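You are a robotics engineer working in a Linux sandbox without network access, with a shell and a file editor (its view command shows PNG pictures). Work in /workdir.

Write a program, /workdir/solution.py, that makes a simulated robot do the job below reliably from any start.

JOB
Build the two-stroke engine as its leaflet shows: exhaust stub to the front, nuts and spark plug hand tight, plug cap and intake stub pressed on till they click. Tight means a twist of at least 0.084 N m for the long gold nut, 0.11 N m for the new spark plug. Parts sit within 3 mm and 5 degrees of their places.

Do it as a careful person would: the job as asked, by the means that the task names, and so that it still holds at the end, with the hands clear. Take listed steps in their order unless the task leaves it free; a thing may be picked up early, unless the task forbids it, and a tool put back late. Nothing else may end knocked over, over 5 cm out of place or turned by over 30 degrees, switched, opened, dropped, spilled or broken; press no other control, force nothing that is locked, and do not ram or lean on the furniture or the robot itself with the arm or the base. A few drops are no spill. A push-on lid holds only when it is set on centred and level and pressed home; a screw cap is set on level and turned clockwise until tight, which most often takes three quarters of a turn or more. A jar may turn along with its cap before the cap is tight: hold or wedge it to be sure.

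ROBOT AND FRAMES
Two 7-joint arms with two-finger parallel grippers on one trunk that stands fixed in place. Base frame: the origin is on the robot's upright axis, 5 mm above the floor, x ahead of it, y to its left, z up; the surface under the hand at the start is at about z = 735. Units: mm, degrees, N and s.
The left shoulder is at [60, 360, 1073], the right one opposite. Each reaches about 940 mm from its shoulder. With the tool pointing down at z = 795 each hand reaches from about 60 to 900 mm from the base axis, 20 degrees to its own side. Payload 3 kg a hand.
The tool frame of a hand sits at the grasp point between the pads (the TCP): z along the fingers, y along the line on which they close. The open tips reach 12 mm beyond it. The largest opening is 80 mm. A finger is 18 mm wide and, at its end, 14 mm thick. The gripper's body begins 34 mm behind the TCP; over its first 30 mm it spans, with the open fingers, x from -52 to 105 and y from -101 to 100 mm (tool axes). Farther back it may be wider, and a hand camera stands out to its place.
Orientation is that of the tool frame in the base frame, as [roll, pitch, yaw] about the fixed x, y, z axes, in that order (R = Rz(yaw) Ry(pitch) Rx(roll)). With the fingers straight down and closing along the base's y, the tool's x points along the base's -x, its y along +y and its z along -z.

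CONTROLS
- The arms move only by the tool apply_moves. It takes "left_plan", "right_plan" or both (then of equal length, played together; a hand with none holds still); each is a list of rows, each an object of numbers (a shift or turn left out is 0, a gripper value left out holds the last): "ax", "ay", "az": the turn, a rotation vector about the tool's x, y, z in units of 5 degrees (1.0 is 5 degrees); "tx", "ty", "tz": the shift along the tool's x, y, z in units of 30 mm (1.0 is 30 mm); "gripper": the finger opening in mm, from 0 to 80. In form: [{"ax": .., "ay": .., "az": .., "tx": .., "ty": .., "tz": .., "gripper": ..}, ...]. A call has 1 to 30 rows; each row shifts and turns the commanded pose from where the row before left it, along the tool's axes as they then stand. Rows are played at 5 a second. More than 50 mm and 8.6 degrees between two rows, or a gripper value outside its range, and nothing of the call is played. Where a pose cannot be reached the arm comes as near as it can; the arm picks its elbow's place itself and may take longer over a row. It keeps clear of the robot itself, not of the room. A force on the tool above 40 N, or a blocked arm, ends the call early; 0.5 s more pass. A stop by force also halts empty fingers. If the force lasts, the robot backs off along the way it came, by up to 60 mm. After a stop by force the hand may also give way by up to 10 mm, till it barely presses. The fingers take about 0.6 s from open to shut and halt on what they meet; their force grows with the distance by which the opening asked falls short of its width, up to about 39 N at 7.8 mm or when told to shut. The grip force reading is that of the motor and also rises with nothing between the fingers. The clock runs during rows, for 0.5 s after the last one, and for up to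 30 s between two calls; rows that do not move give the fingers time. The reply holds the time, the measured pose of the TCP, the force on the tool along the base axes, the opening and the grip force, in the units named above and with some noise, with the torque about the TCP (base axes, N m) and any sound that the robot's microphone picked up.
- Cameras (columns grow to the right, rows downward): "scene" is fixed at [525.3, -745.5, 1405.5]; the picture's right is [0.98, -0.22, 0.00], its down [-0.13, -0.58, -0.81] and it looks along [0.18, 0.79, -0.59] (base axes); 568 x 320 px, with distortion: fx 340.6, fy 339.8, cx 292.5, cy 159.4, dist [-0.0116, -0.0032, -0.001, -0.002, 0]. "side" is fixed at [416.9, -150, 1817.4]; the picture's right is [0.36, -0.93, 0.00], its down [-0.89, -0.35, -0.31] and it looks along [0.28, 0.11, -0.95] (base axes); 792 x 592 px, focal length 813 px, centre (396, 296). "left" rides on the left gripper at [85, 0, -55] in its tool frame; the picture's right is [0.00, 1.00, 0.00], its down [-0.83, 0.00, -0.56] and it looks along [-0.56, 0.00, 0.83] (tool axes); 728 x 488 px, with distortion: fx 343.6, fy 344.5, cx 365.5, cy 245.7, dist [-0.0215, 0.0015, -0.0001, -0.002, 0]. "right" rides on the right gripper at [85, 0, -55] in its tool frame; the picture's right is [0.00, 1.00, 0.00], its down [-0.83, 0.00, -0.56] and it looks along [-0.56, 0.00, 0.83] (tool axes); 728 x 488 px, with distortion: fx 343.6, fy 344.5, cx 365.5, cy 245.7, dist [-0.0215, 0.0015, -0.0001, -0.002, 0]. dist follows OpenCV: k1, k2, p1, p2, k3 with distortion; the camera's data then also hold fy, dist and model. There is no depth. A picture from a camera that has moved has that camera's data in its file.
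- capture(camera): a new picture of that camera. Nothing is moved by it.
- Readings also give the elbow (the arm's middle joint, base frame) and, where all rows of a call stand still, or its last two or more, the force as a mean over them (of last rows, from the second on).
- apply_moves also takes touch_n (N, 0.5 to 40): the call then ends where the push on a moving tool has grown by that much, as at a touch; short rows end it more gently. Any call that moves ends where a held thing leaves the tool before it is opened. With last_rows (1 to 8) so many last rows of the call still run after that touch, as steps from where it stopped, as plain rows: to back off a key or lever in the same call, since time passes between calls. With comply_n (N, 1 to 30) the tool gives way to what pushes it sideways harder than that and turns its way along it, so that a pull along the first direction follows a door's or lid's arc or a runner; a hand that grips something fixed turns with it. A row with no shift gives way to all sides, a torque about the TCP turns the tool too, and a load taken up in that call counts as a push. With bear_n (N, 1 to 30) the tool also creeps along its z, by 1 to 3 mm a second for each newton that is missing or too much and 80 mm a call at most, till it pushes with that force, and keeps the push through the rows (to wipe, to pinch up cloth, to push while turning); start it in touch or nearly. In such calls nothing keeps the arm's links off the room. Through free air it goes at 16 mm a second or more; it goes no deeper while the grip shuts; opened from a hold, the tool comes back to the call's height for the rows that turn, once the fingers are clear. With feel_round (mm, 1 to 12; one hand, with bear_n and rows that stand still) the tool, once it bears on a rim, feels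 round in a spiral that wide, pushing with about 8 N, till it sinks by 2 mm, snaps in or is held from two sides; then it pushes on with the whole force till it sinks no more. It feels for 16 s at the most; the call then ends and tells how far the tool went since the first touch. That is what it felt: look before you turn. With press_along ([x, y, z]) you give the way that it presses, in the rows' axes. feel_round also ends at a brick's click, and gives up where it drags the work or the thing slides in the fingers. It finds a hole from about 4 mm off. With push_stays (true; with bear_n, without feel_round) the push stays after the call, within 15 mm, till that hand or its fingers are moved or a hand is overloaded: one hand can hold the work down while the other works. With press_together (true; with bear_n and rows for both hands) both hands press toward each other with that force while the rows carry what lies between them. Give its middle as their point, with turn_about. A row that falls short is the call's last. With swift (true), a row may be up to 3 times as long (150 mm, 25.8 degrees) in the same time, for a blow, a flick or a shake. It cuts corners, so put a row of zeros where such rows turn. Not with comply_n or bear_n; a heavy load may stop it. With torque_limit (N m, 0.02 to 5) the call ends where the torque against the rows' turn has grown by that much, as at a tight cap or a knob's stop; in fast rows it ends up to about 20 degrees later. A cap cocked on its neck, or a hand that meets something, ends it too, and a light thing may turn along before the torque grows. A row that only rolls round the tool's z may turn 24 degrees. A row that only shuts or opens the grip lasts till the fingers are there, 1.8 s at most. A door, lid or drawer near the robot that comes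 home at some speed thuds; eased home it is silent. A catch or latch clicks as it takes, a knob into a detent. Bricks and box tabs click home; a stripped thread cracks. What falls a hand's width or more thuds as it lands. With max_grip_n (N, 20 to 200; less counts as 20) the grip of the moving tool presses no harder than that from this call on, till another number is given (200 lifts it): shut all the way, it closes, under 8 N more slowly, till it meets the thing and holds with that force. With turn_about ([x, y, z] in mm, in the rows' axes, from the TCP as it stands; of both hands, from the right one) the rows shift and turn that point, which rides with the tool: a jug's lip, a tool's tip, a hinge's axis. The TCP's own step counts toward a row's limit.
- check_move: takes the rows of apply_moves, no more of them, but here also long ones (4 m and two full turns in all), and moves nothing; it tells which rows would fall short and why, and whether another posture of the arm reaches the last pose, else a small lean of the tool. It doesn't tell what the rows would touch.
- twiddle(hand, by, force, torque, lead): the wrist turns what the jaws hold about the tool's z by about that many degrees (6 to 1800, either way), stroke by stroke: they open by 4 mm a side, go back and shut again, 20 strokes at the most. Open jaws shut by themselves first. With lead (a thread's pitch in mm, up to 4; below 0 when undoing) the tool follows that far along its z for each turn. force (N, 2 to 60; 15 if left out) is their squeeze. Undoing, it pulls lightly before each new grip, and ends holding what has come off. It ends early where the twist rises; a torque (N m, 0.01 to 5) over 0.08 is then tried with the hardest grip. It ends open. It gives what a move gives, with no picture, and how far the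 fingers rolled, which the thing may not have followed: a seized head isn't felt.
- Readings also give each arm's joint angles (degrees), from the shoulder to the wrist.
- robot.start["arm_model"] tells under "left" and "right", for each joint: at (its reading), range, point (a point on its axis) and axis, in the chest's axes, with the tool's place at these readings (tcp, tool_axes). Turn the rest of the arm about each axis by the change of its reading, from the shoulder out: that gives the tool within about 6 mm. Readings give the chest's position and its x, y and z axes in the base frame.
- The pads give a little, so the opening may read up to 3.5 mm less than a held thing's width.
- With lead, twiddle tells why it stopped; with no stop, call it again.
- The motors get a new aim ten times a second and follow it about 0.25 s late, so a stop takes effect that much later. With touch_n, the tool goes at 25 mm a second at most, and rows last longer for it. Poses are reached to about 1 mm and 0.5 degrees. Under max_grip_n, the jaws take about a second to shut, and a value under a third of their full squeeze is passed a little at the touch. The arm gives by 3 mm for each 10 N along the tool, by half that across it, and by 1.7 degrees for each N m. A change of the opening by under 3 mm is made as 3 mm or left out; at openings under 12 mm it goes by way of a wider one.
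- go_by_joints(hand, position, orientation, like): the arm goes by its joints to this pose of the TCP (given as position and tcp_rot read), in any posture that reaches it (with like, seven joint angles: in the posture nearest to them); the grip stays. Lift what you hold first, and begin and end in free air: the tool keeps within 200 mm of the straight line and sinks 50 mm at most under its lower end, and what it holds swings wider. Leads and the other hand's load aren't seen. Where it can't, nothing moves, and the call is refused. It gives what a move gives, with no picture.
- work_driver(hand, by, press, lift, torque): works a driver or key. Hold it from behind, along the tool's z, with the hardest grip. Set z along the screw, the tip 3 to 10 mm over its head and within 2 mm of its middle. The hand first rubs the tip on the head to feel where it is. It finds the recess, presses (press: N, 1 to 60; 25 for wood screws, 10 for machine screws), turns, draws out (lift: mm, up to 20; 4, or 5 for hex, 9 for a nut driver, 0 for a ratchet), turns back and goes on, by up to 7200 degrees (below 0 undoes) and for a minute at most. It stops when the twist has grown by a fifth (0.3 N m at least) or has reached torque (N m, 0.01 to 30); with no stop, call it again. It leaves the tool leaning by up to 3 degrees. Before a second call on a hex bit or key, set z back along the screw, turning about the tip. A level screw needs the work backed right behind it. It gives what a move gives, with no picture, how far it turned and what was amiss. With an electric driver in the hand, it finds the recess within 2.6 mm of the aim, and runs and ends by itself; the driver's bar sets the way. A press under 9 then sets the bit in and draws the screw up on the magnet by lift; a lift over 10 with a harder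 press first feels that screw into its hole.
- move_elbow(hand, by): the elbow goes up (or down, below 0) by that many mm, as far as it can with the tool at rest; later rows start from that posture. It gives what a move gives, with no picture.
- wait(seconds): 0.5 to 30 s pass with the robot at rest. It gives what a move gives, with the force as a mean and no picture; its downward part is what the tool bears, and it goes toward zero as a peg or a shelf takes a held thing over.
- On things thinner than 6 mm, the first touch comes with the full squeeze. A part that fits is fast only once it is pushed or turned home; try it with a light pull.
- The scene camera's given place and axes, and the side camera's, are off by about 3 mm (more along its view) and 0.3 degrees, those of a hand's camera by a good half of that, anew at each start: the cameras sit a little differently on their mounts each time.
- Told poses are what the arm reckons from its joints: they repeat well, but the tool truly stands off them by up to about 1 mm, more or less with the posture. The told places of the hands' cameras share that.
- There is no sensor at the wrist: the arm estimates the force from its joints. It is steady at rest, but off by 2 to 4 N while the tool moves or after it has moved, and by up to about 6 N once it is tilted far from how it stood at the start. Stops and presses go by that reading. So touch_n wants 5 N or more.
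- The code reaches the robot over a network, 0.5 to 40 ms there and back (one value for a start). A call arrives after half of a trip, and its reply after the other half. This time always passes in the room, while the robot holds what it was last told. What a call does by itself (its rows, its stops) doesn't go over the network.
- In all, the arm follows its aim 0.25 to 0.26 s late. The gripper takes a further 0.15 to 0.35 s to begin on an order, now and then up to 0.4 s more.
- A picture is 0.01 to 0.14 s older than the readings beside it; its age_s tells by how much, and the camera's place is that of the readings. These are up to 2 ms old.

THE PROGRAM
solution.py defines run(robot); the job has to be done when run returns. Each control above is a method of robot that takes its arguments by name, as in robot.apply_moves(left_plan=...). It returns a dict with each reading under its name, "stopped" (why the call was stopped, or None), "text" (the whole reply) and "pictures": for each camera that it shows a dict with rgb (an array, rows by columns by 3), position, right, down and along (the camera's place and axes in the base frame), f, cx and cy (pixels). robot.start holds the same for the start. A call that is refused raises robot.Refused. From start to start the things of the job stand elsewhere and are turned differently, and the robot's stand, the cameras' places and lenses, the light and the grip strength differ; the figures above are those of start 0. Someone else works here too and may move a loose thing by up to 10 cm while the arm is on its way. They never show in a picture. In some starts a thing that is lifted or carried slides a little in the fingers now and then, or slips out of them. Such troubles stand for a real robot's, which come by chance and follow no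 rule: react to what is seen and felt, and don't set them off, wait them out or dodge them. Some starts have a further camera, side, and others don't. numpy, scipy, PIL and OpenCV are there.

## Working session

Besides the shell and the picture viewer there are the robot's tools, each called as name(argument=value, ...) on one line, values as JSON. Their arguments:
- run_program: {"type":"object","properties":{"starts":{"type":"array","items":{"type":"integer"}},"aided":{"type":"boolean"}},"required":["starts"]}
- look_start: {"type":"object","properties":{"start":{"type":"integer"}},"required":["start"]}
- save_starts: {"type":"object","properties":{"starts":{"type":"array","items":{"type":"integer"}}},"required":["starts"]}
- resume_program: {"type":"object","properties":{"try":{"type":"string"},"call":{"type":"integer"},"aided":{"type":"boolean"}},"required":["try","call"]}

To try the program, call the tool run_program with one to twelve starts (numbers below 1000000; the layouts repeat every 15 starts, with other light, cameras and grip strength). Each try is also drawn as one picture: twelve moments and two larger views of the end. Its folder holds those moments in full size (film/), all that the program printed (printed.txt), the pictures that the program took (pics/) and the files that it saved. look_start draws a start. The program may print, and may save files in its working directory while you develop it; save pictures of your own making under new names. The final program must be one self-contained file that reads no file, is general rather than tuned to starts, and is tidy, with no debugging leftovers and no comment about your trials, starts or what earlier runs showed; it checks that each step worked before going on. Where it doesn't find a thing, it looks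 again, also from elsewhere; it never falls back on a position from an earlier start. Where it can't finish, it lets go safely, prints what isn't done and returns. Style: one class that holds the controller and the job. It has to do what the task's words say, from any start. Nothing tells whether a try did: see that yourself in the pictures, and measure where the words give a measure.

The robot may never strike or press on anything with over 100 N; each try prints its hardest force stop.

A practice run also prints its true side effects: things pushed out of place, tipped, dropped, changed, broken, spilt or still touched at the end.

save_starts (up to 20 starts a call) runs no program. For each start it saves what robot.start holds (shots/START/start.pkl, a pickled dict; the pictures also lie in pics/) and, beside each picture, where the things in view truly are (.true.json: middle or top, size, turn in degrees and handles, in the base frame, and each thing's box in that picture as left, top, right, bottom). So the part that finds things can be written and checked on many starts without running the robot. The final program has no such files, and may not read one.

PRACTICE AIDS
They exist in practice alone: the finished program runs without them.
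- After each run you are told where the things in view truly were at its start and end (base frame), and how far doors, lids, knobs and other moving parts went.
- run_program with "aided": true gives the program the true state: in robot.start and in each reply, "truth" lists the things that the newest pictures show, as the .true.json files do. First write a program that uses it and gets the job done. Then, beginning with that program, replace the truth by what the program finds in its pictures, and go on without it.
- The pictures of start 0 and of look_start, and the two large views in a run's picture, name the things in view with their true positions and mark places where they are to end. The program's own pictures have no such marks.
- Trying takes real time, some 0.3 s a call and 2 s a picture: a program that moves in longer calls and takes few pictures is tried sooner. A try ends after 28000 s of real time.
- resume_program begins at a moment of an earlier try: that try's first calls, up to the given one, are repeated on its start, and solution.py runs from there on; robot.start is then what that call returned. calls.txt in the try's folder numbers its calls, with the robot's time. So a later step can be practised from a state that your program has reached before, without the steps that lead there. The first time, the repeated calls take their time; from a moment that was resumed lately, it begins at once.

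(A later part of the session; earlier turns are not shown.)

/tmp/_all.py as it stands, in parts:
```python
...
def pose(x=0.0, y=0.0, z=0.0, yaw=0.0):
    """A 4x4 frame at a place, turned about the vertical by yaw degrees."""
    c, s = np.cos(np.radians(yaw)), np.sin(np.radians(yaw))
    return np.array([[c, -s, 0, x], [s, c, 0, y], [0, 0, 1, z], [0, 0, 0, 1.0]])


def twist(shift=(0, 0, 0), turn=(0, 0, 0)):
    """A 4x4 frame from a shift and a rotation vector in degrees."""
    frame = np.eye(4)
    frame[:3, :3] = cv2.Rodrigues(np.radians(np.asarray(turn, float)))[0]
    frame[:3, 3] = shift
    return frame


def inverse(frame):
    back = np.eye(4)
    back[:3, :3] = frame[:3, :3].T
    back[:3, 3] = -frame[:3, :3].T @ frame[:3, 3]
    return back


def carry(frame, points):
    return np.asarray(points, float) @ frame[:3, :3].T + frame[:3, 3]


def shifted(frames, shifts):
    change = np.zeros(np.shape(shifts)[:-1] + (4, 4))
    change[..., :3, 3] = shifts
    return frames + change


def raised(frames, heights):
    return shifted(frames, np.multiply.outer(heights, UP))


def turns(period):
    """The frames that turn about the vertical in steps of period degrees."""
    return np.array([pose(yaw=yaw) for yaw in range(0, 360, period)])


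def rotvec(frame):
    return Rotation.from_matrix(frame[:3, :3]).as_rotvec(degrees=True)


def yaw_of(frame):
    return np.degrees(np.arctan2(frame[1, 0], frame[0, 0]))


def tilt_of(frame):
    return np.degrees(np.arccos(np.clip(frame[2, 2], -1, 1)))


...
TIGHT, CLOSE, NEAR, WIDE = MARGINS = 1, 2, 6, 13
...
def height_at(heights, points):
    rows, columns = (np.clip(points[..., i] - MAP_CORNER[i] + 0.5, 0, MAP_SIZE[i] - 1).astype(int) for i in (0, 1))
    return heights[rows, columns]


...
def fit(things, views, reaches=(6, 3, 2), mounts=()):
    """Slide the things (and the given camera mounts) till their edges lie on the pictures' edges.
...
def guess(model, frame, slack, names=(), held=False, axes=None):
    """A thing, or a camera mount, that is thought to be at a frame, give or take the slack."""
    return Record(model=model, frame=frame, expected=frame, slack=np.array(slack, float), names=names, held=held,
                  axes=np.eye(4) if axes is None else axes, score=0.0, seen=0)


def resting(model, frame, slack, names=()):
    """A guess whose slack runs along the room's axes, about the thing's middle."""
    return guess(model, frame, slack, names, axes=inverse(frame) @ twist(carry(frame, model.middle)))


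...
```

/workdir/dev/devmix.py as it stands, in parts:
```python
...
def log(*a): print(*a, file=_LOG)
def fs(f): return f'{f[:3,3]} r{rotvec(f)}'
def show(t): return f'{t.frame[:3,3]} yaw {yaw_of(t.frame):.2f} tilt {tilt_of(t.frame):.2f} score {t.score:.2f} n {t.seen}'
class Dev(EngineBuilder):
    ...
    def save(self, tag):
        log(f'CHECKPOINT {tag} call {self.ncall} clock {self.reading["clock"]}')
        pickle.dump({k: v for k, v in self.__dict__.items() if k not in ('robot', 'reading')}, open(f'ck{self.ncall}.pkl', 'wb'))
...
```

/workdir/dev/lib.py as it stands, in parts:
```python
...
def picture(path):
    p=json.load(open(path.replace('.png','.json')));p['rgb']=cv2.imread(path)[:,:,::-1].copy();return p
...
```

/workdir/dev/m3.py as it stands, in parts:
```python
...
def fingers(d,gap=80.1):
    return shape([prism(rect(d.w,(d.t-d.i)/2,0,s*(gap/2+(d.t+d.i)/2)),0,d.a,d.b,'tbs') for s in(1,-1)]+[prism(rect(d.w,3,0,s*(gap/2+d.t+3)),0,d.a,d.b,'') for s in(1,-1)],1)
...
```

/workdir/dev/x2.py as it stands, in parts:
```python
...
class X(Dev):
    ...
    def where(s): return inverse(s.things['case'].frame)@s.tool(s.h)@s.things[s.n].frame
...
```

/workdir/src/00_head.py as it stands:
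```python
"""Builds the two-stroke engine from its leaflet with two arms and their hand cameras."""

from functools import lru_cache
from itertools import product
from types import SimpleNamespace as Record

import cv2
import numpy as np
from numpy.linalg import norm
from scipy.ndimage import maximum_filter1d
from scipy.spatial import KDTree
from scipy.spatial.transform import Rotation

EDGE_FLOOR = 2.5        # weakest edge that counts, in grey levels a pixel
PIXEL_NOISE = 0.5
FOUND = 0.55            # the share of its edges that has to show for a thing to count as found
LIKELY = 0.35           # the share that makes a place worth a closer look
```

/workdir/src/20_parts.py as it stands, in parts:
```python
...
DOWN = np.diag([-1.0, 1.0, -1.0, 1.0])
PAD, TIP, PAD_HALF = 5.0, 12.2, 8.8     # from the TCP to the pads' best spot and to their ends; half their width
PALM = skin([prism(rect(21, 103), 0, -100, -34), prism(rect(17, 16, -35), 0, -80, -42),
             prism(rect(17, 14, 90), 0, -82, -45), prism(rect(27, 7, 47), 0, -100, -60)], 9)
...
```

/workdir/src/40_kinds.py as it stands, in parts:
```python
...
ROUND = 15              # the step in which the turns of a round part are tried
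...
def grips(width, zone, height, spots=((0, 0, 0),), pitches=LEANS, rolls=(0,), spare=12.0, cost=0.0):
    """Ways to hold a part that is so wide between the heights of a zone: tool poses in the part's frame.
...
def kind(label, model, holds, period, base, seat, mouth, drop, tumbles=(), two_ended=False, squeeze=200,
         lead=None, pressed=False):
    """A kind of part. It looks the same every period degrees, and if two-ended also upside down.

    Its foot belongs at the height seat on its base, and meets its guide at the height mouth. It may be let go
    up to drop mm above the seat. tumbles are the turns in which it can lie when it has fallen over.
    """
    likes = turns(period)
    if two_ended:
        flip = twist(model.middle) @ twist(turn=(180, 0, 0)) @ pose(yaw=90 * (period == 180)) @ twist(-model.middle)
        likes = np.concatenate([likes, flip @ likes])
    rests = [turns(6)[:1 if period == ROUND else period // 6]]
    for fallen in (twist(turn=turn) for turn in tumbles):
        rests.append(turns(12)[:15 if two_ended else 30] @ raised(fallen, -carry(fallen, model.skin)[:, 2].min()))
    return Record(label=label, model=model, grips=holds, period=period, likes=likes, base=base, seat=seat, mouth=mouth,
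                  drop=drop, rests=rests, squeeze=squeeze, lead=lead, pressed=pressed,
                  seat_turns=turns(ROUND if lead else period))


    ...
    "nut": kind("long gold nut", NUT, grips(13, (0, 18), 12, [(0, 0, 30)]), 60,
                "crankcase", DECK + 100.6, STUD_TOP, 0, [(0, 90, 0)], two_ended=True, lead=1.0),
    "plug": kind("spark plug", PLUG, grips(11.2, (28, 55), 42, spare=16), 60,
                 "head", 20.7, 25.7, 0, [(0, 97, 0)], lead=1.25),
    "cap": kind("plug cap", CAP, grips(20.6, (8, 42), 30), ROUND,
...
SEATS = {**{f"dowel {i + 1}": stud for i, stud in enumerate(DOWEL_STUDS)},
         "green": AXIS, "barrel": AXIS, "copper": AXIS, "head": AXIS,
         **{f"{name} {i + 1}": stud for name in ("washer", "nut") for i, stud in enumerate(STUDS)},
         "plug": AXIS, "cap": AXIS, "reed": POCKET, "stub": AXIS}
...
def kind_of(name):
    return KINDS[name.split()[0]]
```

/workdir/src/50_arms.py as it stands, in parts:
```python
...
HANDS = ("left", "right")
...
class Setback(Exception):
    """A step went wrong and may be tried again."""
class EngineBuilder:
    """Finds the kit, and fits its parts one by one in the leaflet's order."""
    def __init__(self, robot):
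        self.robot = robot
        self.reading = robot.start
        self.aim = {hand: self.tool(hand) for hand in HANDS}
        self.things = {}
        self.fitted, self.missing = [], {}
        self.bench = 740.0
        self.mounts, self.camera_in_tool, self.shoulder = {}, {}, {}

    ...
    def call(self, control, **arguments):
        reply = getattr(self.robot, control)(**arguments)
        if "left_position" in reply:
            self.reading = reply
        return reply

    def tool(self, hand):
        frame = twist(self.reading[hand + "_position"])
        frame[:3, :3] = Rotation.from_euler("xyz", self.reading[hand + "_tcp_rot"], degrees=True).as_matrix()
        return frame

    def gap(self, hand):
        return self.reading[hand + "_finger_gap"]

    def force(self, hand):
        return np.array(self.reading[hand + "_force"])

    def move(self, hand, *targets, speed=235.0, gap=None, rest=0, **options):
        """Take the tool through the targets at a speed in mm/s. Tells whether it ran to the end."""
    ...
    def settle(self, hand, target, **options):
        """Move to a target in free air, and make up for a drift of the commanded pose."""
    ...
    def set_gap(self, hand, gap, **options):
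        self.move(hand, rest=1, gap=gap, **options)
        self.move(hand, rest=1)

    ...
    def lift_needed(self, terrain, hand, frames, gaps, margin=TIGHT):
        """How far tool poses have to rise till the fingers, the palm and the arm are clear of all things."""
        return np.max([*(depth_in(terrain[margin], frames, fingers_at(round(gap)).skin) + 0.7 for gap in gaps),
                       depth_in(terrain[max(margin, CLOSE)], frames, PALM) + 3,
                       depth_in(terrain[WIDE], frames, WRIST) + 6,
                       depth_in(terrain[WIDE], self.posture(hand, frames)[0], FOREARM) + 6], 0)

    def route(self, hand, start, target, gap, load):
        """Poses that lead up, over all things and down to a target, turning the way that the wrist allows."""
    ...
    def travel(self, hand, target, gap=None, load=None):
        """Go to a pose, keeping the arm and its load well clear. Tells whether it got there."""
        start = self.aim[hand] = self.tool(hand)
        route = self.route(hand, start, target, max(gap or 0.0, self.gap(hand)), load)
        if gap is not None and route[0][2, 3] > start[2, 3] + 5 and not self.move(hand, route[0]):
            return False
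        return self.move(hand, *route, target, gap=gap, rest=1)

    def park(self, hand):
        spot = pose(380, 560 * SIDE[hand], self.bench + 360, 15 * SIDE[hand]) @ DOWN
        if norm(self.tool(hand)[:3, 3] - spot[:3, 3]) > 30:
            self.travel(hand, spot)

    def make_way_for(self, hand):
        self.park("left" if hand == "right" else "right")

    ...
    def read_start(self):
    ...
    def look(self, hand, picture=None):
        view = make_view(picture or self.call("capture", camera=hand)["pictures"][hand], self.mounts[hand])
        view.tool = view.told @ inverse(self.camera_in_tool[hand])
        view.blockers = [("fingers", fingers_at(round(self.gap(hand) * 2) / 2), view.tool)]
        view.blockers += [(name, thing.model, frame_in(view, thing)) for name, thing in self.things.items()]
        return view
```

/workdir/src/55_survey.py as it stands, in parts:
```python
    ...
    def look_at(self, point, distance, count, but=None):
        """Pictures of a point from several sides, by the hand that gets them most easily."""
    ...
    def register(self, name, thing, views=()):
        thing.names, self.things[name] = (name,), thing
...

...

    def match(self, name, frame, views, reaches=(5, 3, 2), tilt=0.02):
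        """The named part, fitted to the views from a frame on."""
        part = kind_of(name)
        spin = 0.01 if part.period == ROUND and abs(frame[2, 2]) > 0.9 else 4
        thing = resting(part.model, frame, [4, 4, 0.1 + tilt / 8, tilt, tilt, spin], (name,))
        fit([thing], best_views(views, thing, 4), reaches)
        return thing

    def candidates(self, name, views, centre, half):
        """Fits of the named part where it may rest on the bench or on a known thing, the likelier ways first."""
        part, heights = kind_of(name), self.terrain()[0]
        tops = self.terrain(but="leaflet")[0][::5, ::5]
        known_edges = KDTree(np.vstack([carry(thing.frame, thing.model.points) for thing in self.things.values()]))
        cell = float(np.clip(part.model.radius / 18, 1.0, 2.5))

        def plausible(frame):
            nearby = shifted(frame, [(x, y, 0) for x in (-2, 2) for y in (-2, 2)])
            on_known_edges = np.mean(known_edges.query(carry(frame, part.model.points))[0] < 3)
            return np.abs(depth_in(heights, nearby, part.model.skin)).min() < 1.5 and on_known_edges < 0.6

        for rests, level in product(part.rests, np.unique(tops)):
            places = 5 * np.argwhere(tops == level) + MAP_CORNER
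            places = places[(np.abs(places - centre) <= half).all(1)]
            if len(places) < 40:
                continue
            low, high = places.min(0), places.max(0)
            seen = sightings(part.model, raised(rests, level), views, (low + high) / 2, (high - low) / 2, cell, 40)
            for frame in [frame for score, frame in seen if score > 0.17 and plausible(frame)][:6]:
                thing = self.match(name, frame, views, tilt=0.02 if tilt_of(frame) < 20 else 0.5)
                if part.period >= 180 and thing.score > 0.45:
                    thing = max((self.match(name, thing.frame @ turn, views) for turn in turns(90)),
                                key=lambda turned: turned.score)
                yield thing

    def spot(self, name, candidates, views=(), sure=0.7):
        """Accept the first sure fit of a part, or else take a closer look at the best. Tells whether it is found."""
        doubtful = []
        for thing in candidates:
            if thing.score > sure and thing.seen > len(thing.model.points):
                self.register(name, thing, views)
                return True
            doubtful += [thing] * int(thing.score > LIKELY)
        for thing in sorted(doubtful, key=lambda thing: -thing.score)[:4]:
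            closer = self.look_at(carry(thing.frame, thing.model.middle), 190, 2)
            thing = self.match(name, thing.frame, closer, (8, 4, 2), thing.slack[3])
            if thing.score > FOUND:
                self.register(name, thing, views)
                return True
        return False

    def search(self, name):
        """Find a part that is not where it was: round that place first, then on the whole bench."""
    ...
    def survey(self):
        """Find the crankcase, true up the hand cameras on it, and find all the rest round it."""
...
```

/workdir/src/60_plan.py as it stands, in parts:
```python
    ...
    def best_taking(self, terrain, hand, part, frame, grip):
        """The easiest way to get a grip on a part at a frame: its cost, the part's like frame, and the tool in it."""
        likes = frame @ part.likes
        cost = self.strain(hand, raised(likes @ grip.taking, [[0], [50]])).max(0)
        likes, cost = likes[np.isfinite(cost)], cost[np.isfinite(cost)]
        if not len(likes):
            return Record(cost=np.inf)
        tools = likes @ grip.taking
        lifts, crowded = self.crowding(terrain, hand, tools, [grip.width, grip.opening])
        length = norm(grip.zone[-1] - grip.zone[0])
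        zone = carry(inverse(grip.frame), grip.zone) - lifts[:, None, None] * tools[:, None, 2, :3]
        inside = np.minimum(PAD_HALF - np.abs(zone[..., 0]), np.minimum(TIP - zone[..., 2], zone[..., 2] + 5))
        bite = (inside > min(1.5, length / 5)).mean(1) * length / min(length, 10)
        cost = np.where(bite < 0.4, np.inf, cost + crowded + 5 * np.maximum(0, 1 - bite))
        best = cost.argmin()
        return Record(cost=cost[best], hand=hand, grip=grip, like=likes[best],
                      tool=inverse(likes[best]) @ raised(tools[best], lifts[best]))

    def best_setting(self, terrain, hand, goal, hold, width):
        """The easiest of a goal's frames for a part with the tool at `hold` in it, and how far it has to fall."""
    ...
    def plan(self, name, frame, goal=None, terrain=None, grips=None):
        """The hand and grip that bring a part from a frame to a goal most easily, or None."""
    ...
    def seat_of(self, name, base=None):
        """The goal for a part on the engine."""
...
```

```bash
cd /workdir && cat > src/70_handle.py <<'E'

    # ---- taking and setting down

    def lose(self, name, place, reason):
        self.things.pop(name, None)
        self.missing[name] = place
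        raise Setback(reason)

    def follow(self, name, views, reaches):
        """Refit a resting part to close views. It counts as missing if it is no longer there."""
        known = self.things[name]
        thing = self.match(name, known.frame, views, reaches, sink=0.7)
        if thing.score < LIKELY:
            self.lose(name, known.frame[:3, 3], "it was no longer at its place")
        self.register(name, thing)
        return thing

    def take(self, name, way):
        hand, grip, part, views = way.hand, way.grip, kind_of(name), []
        self.things[name].frame = way.like
        self.make_way_for(hand)
        if not self.travel(hand, raised(way.like @ way.tool, 70), gap=grip.opening):
            raise Setback("the hand was stopped on its way")
        for height, reaches in ((25, (10, 6, 3, 2)), (2 * way.low, (4, 2))):
            views.append(self.look(hand))
            target = raised(self.follow(name, views, reaches).frame @ way.tool, height)
            self.settle(hand, target, touch_n=7)
            if norm(self.tool(hand)[:3, 3] - target[:3, 3]) > 3:
                self.shunned.append(target)
                raise Setback("the hand could not get at it")
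        if way.low and not self.move(hand, raised(self.aim[hand], -4), speed=5, touch_n=5):
            self.move(hand, raised(self.aim[hand], 0.3), rest=1)
        views.append(self.look(hand))
        thing = self.follow(name, views, (4, 2))
        self.set_gap(hand, 0, max_grip_n=part.squeeze)
        if not grip.width - 4 < self.gap(hand) < grip.width + 2.5:
            self.shunned.append(target)
            self.set_gap(hand, max(grip.opening, self.gap(hand) + 4))
            self.lose(name, thing.frame[:3, 3], "the fingers did not close on it")
        frame = inverse(grip.frame) @ grip.taking @ inverse(views[-1].tool) @ thing.frame
        self.register(name, held_guess(part, frame, slid=False))
        self.move(hand, raised(self.aim[hand], 32), speed=50, rest=1)
        self.check_hold(hand, name)

    def check_hold(self, hand, name):
        """See how a part now sits in the fingers. Gives the picture."""
        if self.gap(hand) < 2:
            self.lose(name, self.tool(hand)[:3, 3], "it slipped out of the fingers")
        part, known, view = kind_of(name), self.things[name], self.look(hand)
        firm = held_guess(part, known.frame, slid=False)
        slid = [held_guess(part, PAD_SPOT @ twist(turn=(0, pitch, 0)) @ inverse(PAD_SPOT) @ known.frame, slid=True)
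                for pitch in (0, -6, 6, -12, 12)]
        for thing in [firm] + slid:
            thing.names = (name,)
            fit([thing], [view], (4, 2) if thing is firm else (9, 5, 3, 2))
        self.register(name, max([firm] + slid, key=lambda thing: thing.score + 0.07 * (thing is firm)))
        return view

    def centre(self, hand, name, frame):
        """Bring a held part to a frame in small steps, till it is well centred."""
        target = frame @ inverse(self.things[name].frame)
        self.settle(hand, raised(target, 2), speed=40)
        for attempt in range(7):
            miss = target[:3, 3] - self.tool(hand)[:3, 3]
            if attempt and norm(miss[:2]) < 0.3:
                break
            self.move(hand, shifted(self.aim[hand], miss * [0.7, 0.7, 1]), speed=15)

    def height_over(self, hand, name, frame):
        if self.gap(hand) < 2:
            self.lose(name, self.tool(hand)[:3, 3], "it slipped out of the fingers")
        return (self.tool(hand) @ self.things[name].frame)[2, 3] - frame[2, 3]

    def bear(self, hand, force, **options):
        """Push straight down with a force."""
        self.move(hand, rest=5, bear_n=force, press_along=(-self.tool(hand)[2, :3]).tolist(), **options)

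    def lower(self, hand, name, frame, heights):
        """Lower a held part by stages, feeling for the way in where it catches. Gives its height over the frame."""
        for stage, height in enumerate(heights):
            while (start := self.height_over(hand, name, frame)) > height + 1:
                if self.move(hand, raised(self.aim[hand], height - start), speed=20 if stage else 10, touch_n=6):
                    break
                if (caught := self.height_over(hand, name, frame)) < max(0.0, heights[-1]) + 1.5:
                    return caught
                self.bear(hand, 9, feel_round=3)
                if self.height_over(hand, name, frame) > caught - 1.5:
                    return caught
        return self.height_over(hand, name, frame)

    def line_up(self, hand, name, goal, width):
        """Hold a part just over its goal, going by pictures that show both. Gives the chosen setting."""
        terrain = self.terrain()
        for _ in range(4):
            held = self.things[name]
            setting = self.best_setting(terrain, hand, goal, inverse(held.frame), width)
            if not np.isfinite(setting.cost):
                return None
            arrived = self.travel(hand, raised(setting.frame, goal.depth + 16) @ inverse(held.frame), load=held)
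            view = self.check_hold(hand, name)
            if not arrived or norm(rotvec(inverse(held.frame) @ self.things[name].frame)) > 3:
                continue
            if goal.base:
                base = self.things[goal.base]
                seen = guess(base.model, base.frame, [1, 1, 0.5, 0.005, 0.005, 0.3], base.names)
                fit([seen], [view], (4, 2))
                setting.frame = seen.frame @ inverse(base.frame) @ setting.frame
            for _ in range(3):
                held = self.things[name]
                self.centre(hand, name, raised(setting.frame, goal.depth + 4))
                self.check_hold(hand, name)
                if norm(carry(held.frame, held.model.skin) - carry(self.things[name].frame, held.model.skin),
                        axis=1).max() < 0.8:
                    break
            return setting
        return None

    def put(self, hand, name, goal, width):
        """Set a held part down at a goal and leave it. Tells whether that worked; if not, it is still held."""
        for _ in range(3):
            if not (setting := self.line_up(hand, name, goal, width)):
                return False
            last = setting.drop or -2.0
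            height = self.lower(hand, name, setting.frame, (max(goal.depth - 7, last), last))
            if kind_of(name).pressed and goal.base:
                height = self.press_home(hand, name, setting.frame)
            if height < max(min(goal.depth - 2.5, goal.drop + 6), 1.5):
                self.leave(hand, name, setting.frame, width)
                return True
            self.move(hand, raised(self.tool(hand), goal.depth + 16 - height), speed=40, rest=1)
            self.check_hold(hand, name)
        return False

    def leave(self, hand, name, frame, width):
        """Let go of a part that is to come to rest at a frame, and rise from it."""
        self.set_gap(hand, width + 8)
        self.register(name, guess(kind_of(name).model, frame, np.ones(6)))
        lift = self.lift_needed(self.terrain(), hand, self.aim[hand], [width], NEAR)
        self.move(hand, raised(self.aim[hand], max(lift + 10, 35)), speed=80, rest=1)
E
cat > src/80_job.py <<'E'

    # ---- the job

    def free_spots(self, name, rests):
        """A goal on the bench in front of the crankcase, as far from other things as can be."""
        case, size = self.things["crankcase"].frame, kind_of(name).model.radius
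        room = cv2.distanceTransform(np.uint8(self.terrain(but=name)[0] < self.bench + 1), cv2.DIST_L2, 3)
        spots = carry(case, [(x, y, 0) for x in range(-160, 241, 20) for y in (-130, -155, -180)])
        spot = spots[np.argmax(np.minimum(height_at(room, spots), size + 100) - np.abs(spots[:, 1]) / 20)]
        return Record(frames=shifted(rests, spot), depth=0.0, drop=3.0, base=None)

    def bring(self, name, goal):
        """Carry a part to a goal, or to a free spot if it cannot get there as it lies. Tells whether it is there."""
        part, frame = kind_of(name), self.things[name].frame
        goals = [goal] * bool(goal) + [self.free_spots(name, turns(ROUND) @ rests[0]) for rests in part.rests]
        while not (way := self.plan(name, frame, goals[0])):
            if len(goals) == 1:
                raise Setback("no hand can get at it")
            goals.pop(0)
        self.take(name, way)
        for option in goals:
            if self.put(way.hand, name, option, way.grip.width):
                self.worker = way.hand
                return option is goal
        raise Setback("it could not be set down")

    def on_guide(self, name, views):
        """The best fit of a part between its seat and the mouth of its guide, with its height over the seat."""
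        part, goal = kind_of(name), self.seat_of(name)
        spin = 0.01 if part.period == ROUND else 10 if part.lead else 1
        fits = [guess(part.model, raised(frame, height), [0.7, 0.7, 3, 2, 2, spin], (name,))
                for frame in goal.frames[:4 if part.lead else 1] for height in np.arange(-part.thread, 0.1, 2.0)]
        for thing in fits:
            fit([thing], views, (4, 3, 2))
        best = max(fits, key=lambda thing: thing.score)
        best.height = best.frame[2, 3] - goal.frames[0][2, 3]
        return best

    def confirm(self, name):
        """Make sure by pictures that a part is on its seat. Gives its height over the seat."""
        place = self.seat_of(name).frames[0][:3, 3]
        thing = self.on_guide(name, [self.look(self.worker)])
        if thing.score < FOUND or thing.seen < 25:
            thing = self.on_guide(name, self.look_at(place + thing.model.middle, 170, 2, but=name))
        if thing.score < LIKELY:
            self.lose(name, place, "it is not on its seat")
        self.register(name, thing)
        return thing.height

    def press_home(self, hand, name, frame):
        """Push a held part on till it clicks. Gives its height over the seat."""
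        self.heard = ""
        self.bear(hand, 30)
        if "click" not in self.heard:
            self.move(hand, raised(self.aim[hand], -25), speed=8)
        return 0.0 if "click" in self.heard else max(self.height_over(hand, name, frame), 7.0)

    def screw_down(self, name):
        """Turn a nut or the plug that stands on its thread till it is tight."""
        part, thing = kind_of(name), self.things[name]
        start = self.seat_of(name).frames[0][:3, 3]
        upright = pose(*thing.frame[:3, 3], yaw_of(thing.frame))
        if not (way := self.plan(name, upright, grips=part.grips[:1])):
            raise Setback("no hand can turn it")
        hand = self.worker = way.hand
        self.make_way_for(hand)
        self.travel(hand, raised(way.like @ way.tool, 30), gap=way.grip.opening)
        seen = self.on_guide(name, [self.look(hand)]).frame
        self.settle(hand, shifted(way.like @ way.tool, (seen - upright)[:3, 3]), touch_n=7)
        to_go, tight = seen[2, 3] - start[2] + part.thread + 1.5, False
        while to_go > 0.1 and not tight:
            before = self.tool(hand)[2, 3]
            reply = self.call("twiddle", hand=hand, by=float(np.clip(360 * to_go / part.lead, 60, 1800)),
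                              lead=part.lead, torque=SNUG)
            to_go -= max(before - self.tool(hand)[2, 3], 0.5)
            tight = "rose to the torque" in reply["text"]
        if tight:
            self.call("twiddle", hand=hand, by=90, lead=part.lead, torque=HAND_TIGHT)
        self.aim[hand] = self.tool(hand)
        self.move(hand, raised(self.aim[hand], 35), speed=80, rest=1)
        return self.confirm(name) < 1.2 - part.thread and tight

    def install(self, name):
        if name in self.missing:
            self.search(name)
        for _ in range(4):
            if self.bring(name, self.seat_of(name)):
                break
        else:
            raise Setback("it could not be brought to its seat")
        if self.confirm(name) > 2.5:
            raise Setback("it does not sit right")
        if kind_of(name).lead and not any(self.screw_down(name) for _ in range(3)):
            raise Setback("it did not get tight")

    def build(self):
        self.read_start()
        self.survey()
        for name in SEATS:
            self.persist(self.install, name)
            self.fitted.append(name)

    def persist(self, step, name):
        """Try a step on a part a few times."""
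        for tries_left in reversed(range(6)):
            try:
                return step(name)
            except Setback as trouble:
                print(f"The {kind_of(name).label}: {trouble}.")
                if not tries_left:
                    raise
E
python3 - <<'E'
import re
def sub(f,a,b,c=1):
    s=open(f).read(); assert a in s,(f,a); open(f,'w').write(s.replace(a,b) if c==0 else s.replace(a,b,c))
sub('src/00_head.py','''LIKELY = 0.35           # the share that makes a place worth a closer look
''','''LIKELY = 0.35           # the share that makes a place worth a closer look
SNUG, HAND_TIGHT = 0.14, 0.2    # twists in N m; the job asks for 0.084 on the nuts and 0.11 on the plug
''')
sub('src/20_parts.py','''PALM = skin''','''PAD_SPOT = twist((0, 0, PAD))
PALM = skin''')
sub('src/40_kinds.py','lead=None, pressed=False):','lead=None, thread=0.0, pressed=False):')
sub('src/40_kinds.py','lead=lead, pressed','lead=lead, thread=thread, pressed')
sub('src/40_kinds.py','lead=1.0)','lead=1.0, thread=6.2)')
sub('src/40_kinds.py','lead=1.25)','lead=1.25, thread=5.0)')
open('src/40_kinds.py','a').write('''
def held_guess(part, frame, slid):
    """A guess at a part in the fingers. Their pads let it shift and swing between them only if it has slid."""
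    slack = [1.5, 1, 1.5, 2, 6, 2] if slid or part.model.radius > 45 else [0.01, 2, 0.01, 0.01, 0.02, 0.1]
    return guess(part.model, frame, slack, held=True, axes=inverse(frame) @ PAD_SPOT)

''')
sub('src/50_arms.py','''self.fitted, self.missing = [], {}''','''self.fitted, self.missing, self.shunned = [], {}, []
        self.worker, self.heard = "right", ""''')
sub('src/50_arms.py','''            self.reading = reply
''','''            self.reading = reply
        self.heard += reply["text"]
''')
sub('src/50_arms.py','''        if gap is not None and route[0][2, 3] > start[2, 3] + 5 and not self.move(hand, route[0]):
            return False
        return self.move(hand, *route, target, gap=gap, rest=1)''','''        if route[0][2, 3] > start[2, 3] + 5 and not self.move(hand, route[0], speed=150):
            return False
        if route[-1][2, 3] < target[2, 3] + 5:
            return self.move(hand, *route, target, gap=gap, rest=1)
        if not self.move(hand, *route, gap=gap):
            return False
        self.aim[hand] = self.tool(hand)
        return self.move(hand, route[-1], target, speed=100, rest=1)''')
sub('src/55_survey.py','''    def match(self, name, frame, views, reaches=(5, 3, 2), tilt=0.02):''','''    def match(self, name, frame, views, reaches=(5, 3, 2), sink=0.1):''')
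sub('src/55_survey.py','''        spin = 0.01 if part.period == ROUND and abs(frame[2, 2]) > 0.9 else 4
        thing = resting(part.model, frame, [4, 4, 0.1 + tilt / 8, tilt, tilt, spin], (name,))''','''        tilt = 0.02 if abs(frame[2, 2]) > 0.999 else 0.5
        spin = 0.01 if part.period == ROUND and abs(frame[2, 2]) > 0.9 else 4
        thing = resting(part.model, frame, [4, 4, sink + tilt / 8, tilt, tilt, spin], (name,))''')
sub('src/55_survey.py','self.match(name, frame, views, tilt=0.02 if tilt_of(frame) < 20 else 0.5)','self.match(name, frame, views)')
sub('src/55_survey.py','closer, (8, 4, 2), thing.slack[3])','closer, (8, 4, 2))')
sub('src/60_plan.py','''        cost = np.where(bite < 0.4, np.inf, cost + crowded + 5 * np.maximum(0, 1 - bite))''','''        cost += sum(6 * (norm((tools - failed) * [25, 25, 25, 1], axis=(1, 2)) < 20) for failed in self.shunned)
        cost = np.where(bite < 0.4, np.inf, cost + crowded + 5 * np.maximum(0, 1 - bite))''')
sub('src/60_plan.py','''like=likes[best],
''','''like=likes[best], low=lifts[best] > 0 and length < 4,
''')
E
cat > dev/j1.py <<'E'

def wrapm(name, after):
    old = getattr(EngineBuilder, name)
    def new(s, *a, **k):
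        t0 = time.process_time(); r = old(s, *a, **k); s.dt = time.process_time() - t0
        after(s, r, *a, **k); return r
    setattr(Dev, name, new)
def rel(s, f): return fs(inverse(s.things['crankcase'].frame) @ f)
def ttilt(f): return f'{np.degrees(np.arccos(min(1,-f[2,2]))):.0f}'
wrapm('plan', lambda s, r, n, *a, **k: log('PLAN', n, r and f'{r.hand} {r.cost:.1f} tilt {ttilt(r.like @ r.tool)} grip {ttilt(r.grip.frame)} yaw {yaw_of(r.like @ r.tool):.0f}', f'{s.dt:.1f}s'))
wrapm('follow', lambda s, r, n, *a: log(' follow', show(r)))
wrapm('check_hold', lambda s, r, h, n: log(f' hold #{s.ncall}', fs(DOWN @ s.things[n].frame), f'{s.things[n].score:.2f}/{s.things[n].seen}', 'firm' if s.things[n].slack[0] < .1 else 'LOOSE', s.gap(h)))
wrapm('centre', lambda s, r, h, n, f: log(' centre', fs(inverse(f) @ s.tool(h) @ s.things[n].frame)))
wrapm('line_up', lambda s, r, h, n, *a: log(' line_up', r and (rel(s, r.frame), f'drop {r.drop:.1f}')))
wrapm('lower', lambda s, r, h, n, f, hs: log(f' lower {r:.1f}', fs(inverse(f) @ s.tool(h) @ s.things[n].frame)))
wrapm('on_guide', lambda s, r, n, v, *a, **k: log(f' guide #{s.ncall} h {r.height:.1f}', rel(s, r.frame), f'{r.score:.2f}/{r.seen}'))
wrapm('spot', lambda s, r, n, *a, **k: (not r or s.fitted or s.ncall > 60) and log(' spot', n, r and show(s.things[n])))
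_print = print
def print(*a, **k):
    _print(*a, **k)
    if 'file' not in k: log('PRINT', *a)
def _persist(s, step, n):
    s.heard = ''; s.save(n); log(time.ctime())
    return EngineBuilder.persist(s, step, n)
Dev.persist = _persist
def _capture(s, control, **a):
    r = _oc(s, control, **a)
    if control == 'capture': s.npic = getattr(s, 'npic', 0) + 1
    return r
_oc = Dev.call; Dev.call = _capture
def run(robot):
    s = Dev(robot)
    try: s.build()
    except Exception: print(traceback.format_exc()[-700:])
    for h in HANDS: s.park(h)
    print('fitted', len(s.fitted), s.reading['clock'])
E
dev/mk.sh dev/devmix.py dev/j1.py; ls runs/012_start0 runs/012_start0/pics | head -30; head -5 runs/012_start0/calls.txt
```

```text
1420 solution.py
runs/012_start0:
calls.txt
ck271.pkl
ck302.pkl
ck332.pkl
ck355.pkl
ck364.pkl
film
film.png
log.txt
pics
printed.txt
solution.py

runs/012_start0/pics:
301_right.json
301_right.png
303_right.json
303_right.png
305_right.json
305_right.png
308_right.json
308_right.png
312_right.json
312_right.png
315_right.json
315_right.png
319_right.json
319_right.png
321_right.json
1 3.9 s apply_moves
2 5.5 s apply_moves
3 8.6 s apply_moves
4 10.2 s apply_moves
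5 10.2 s capture
```

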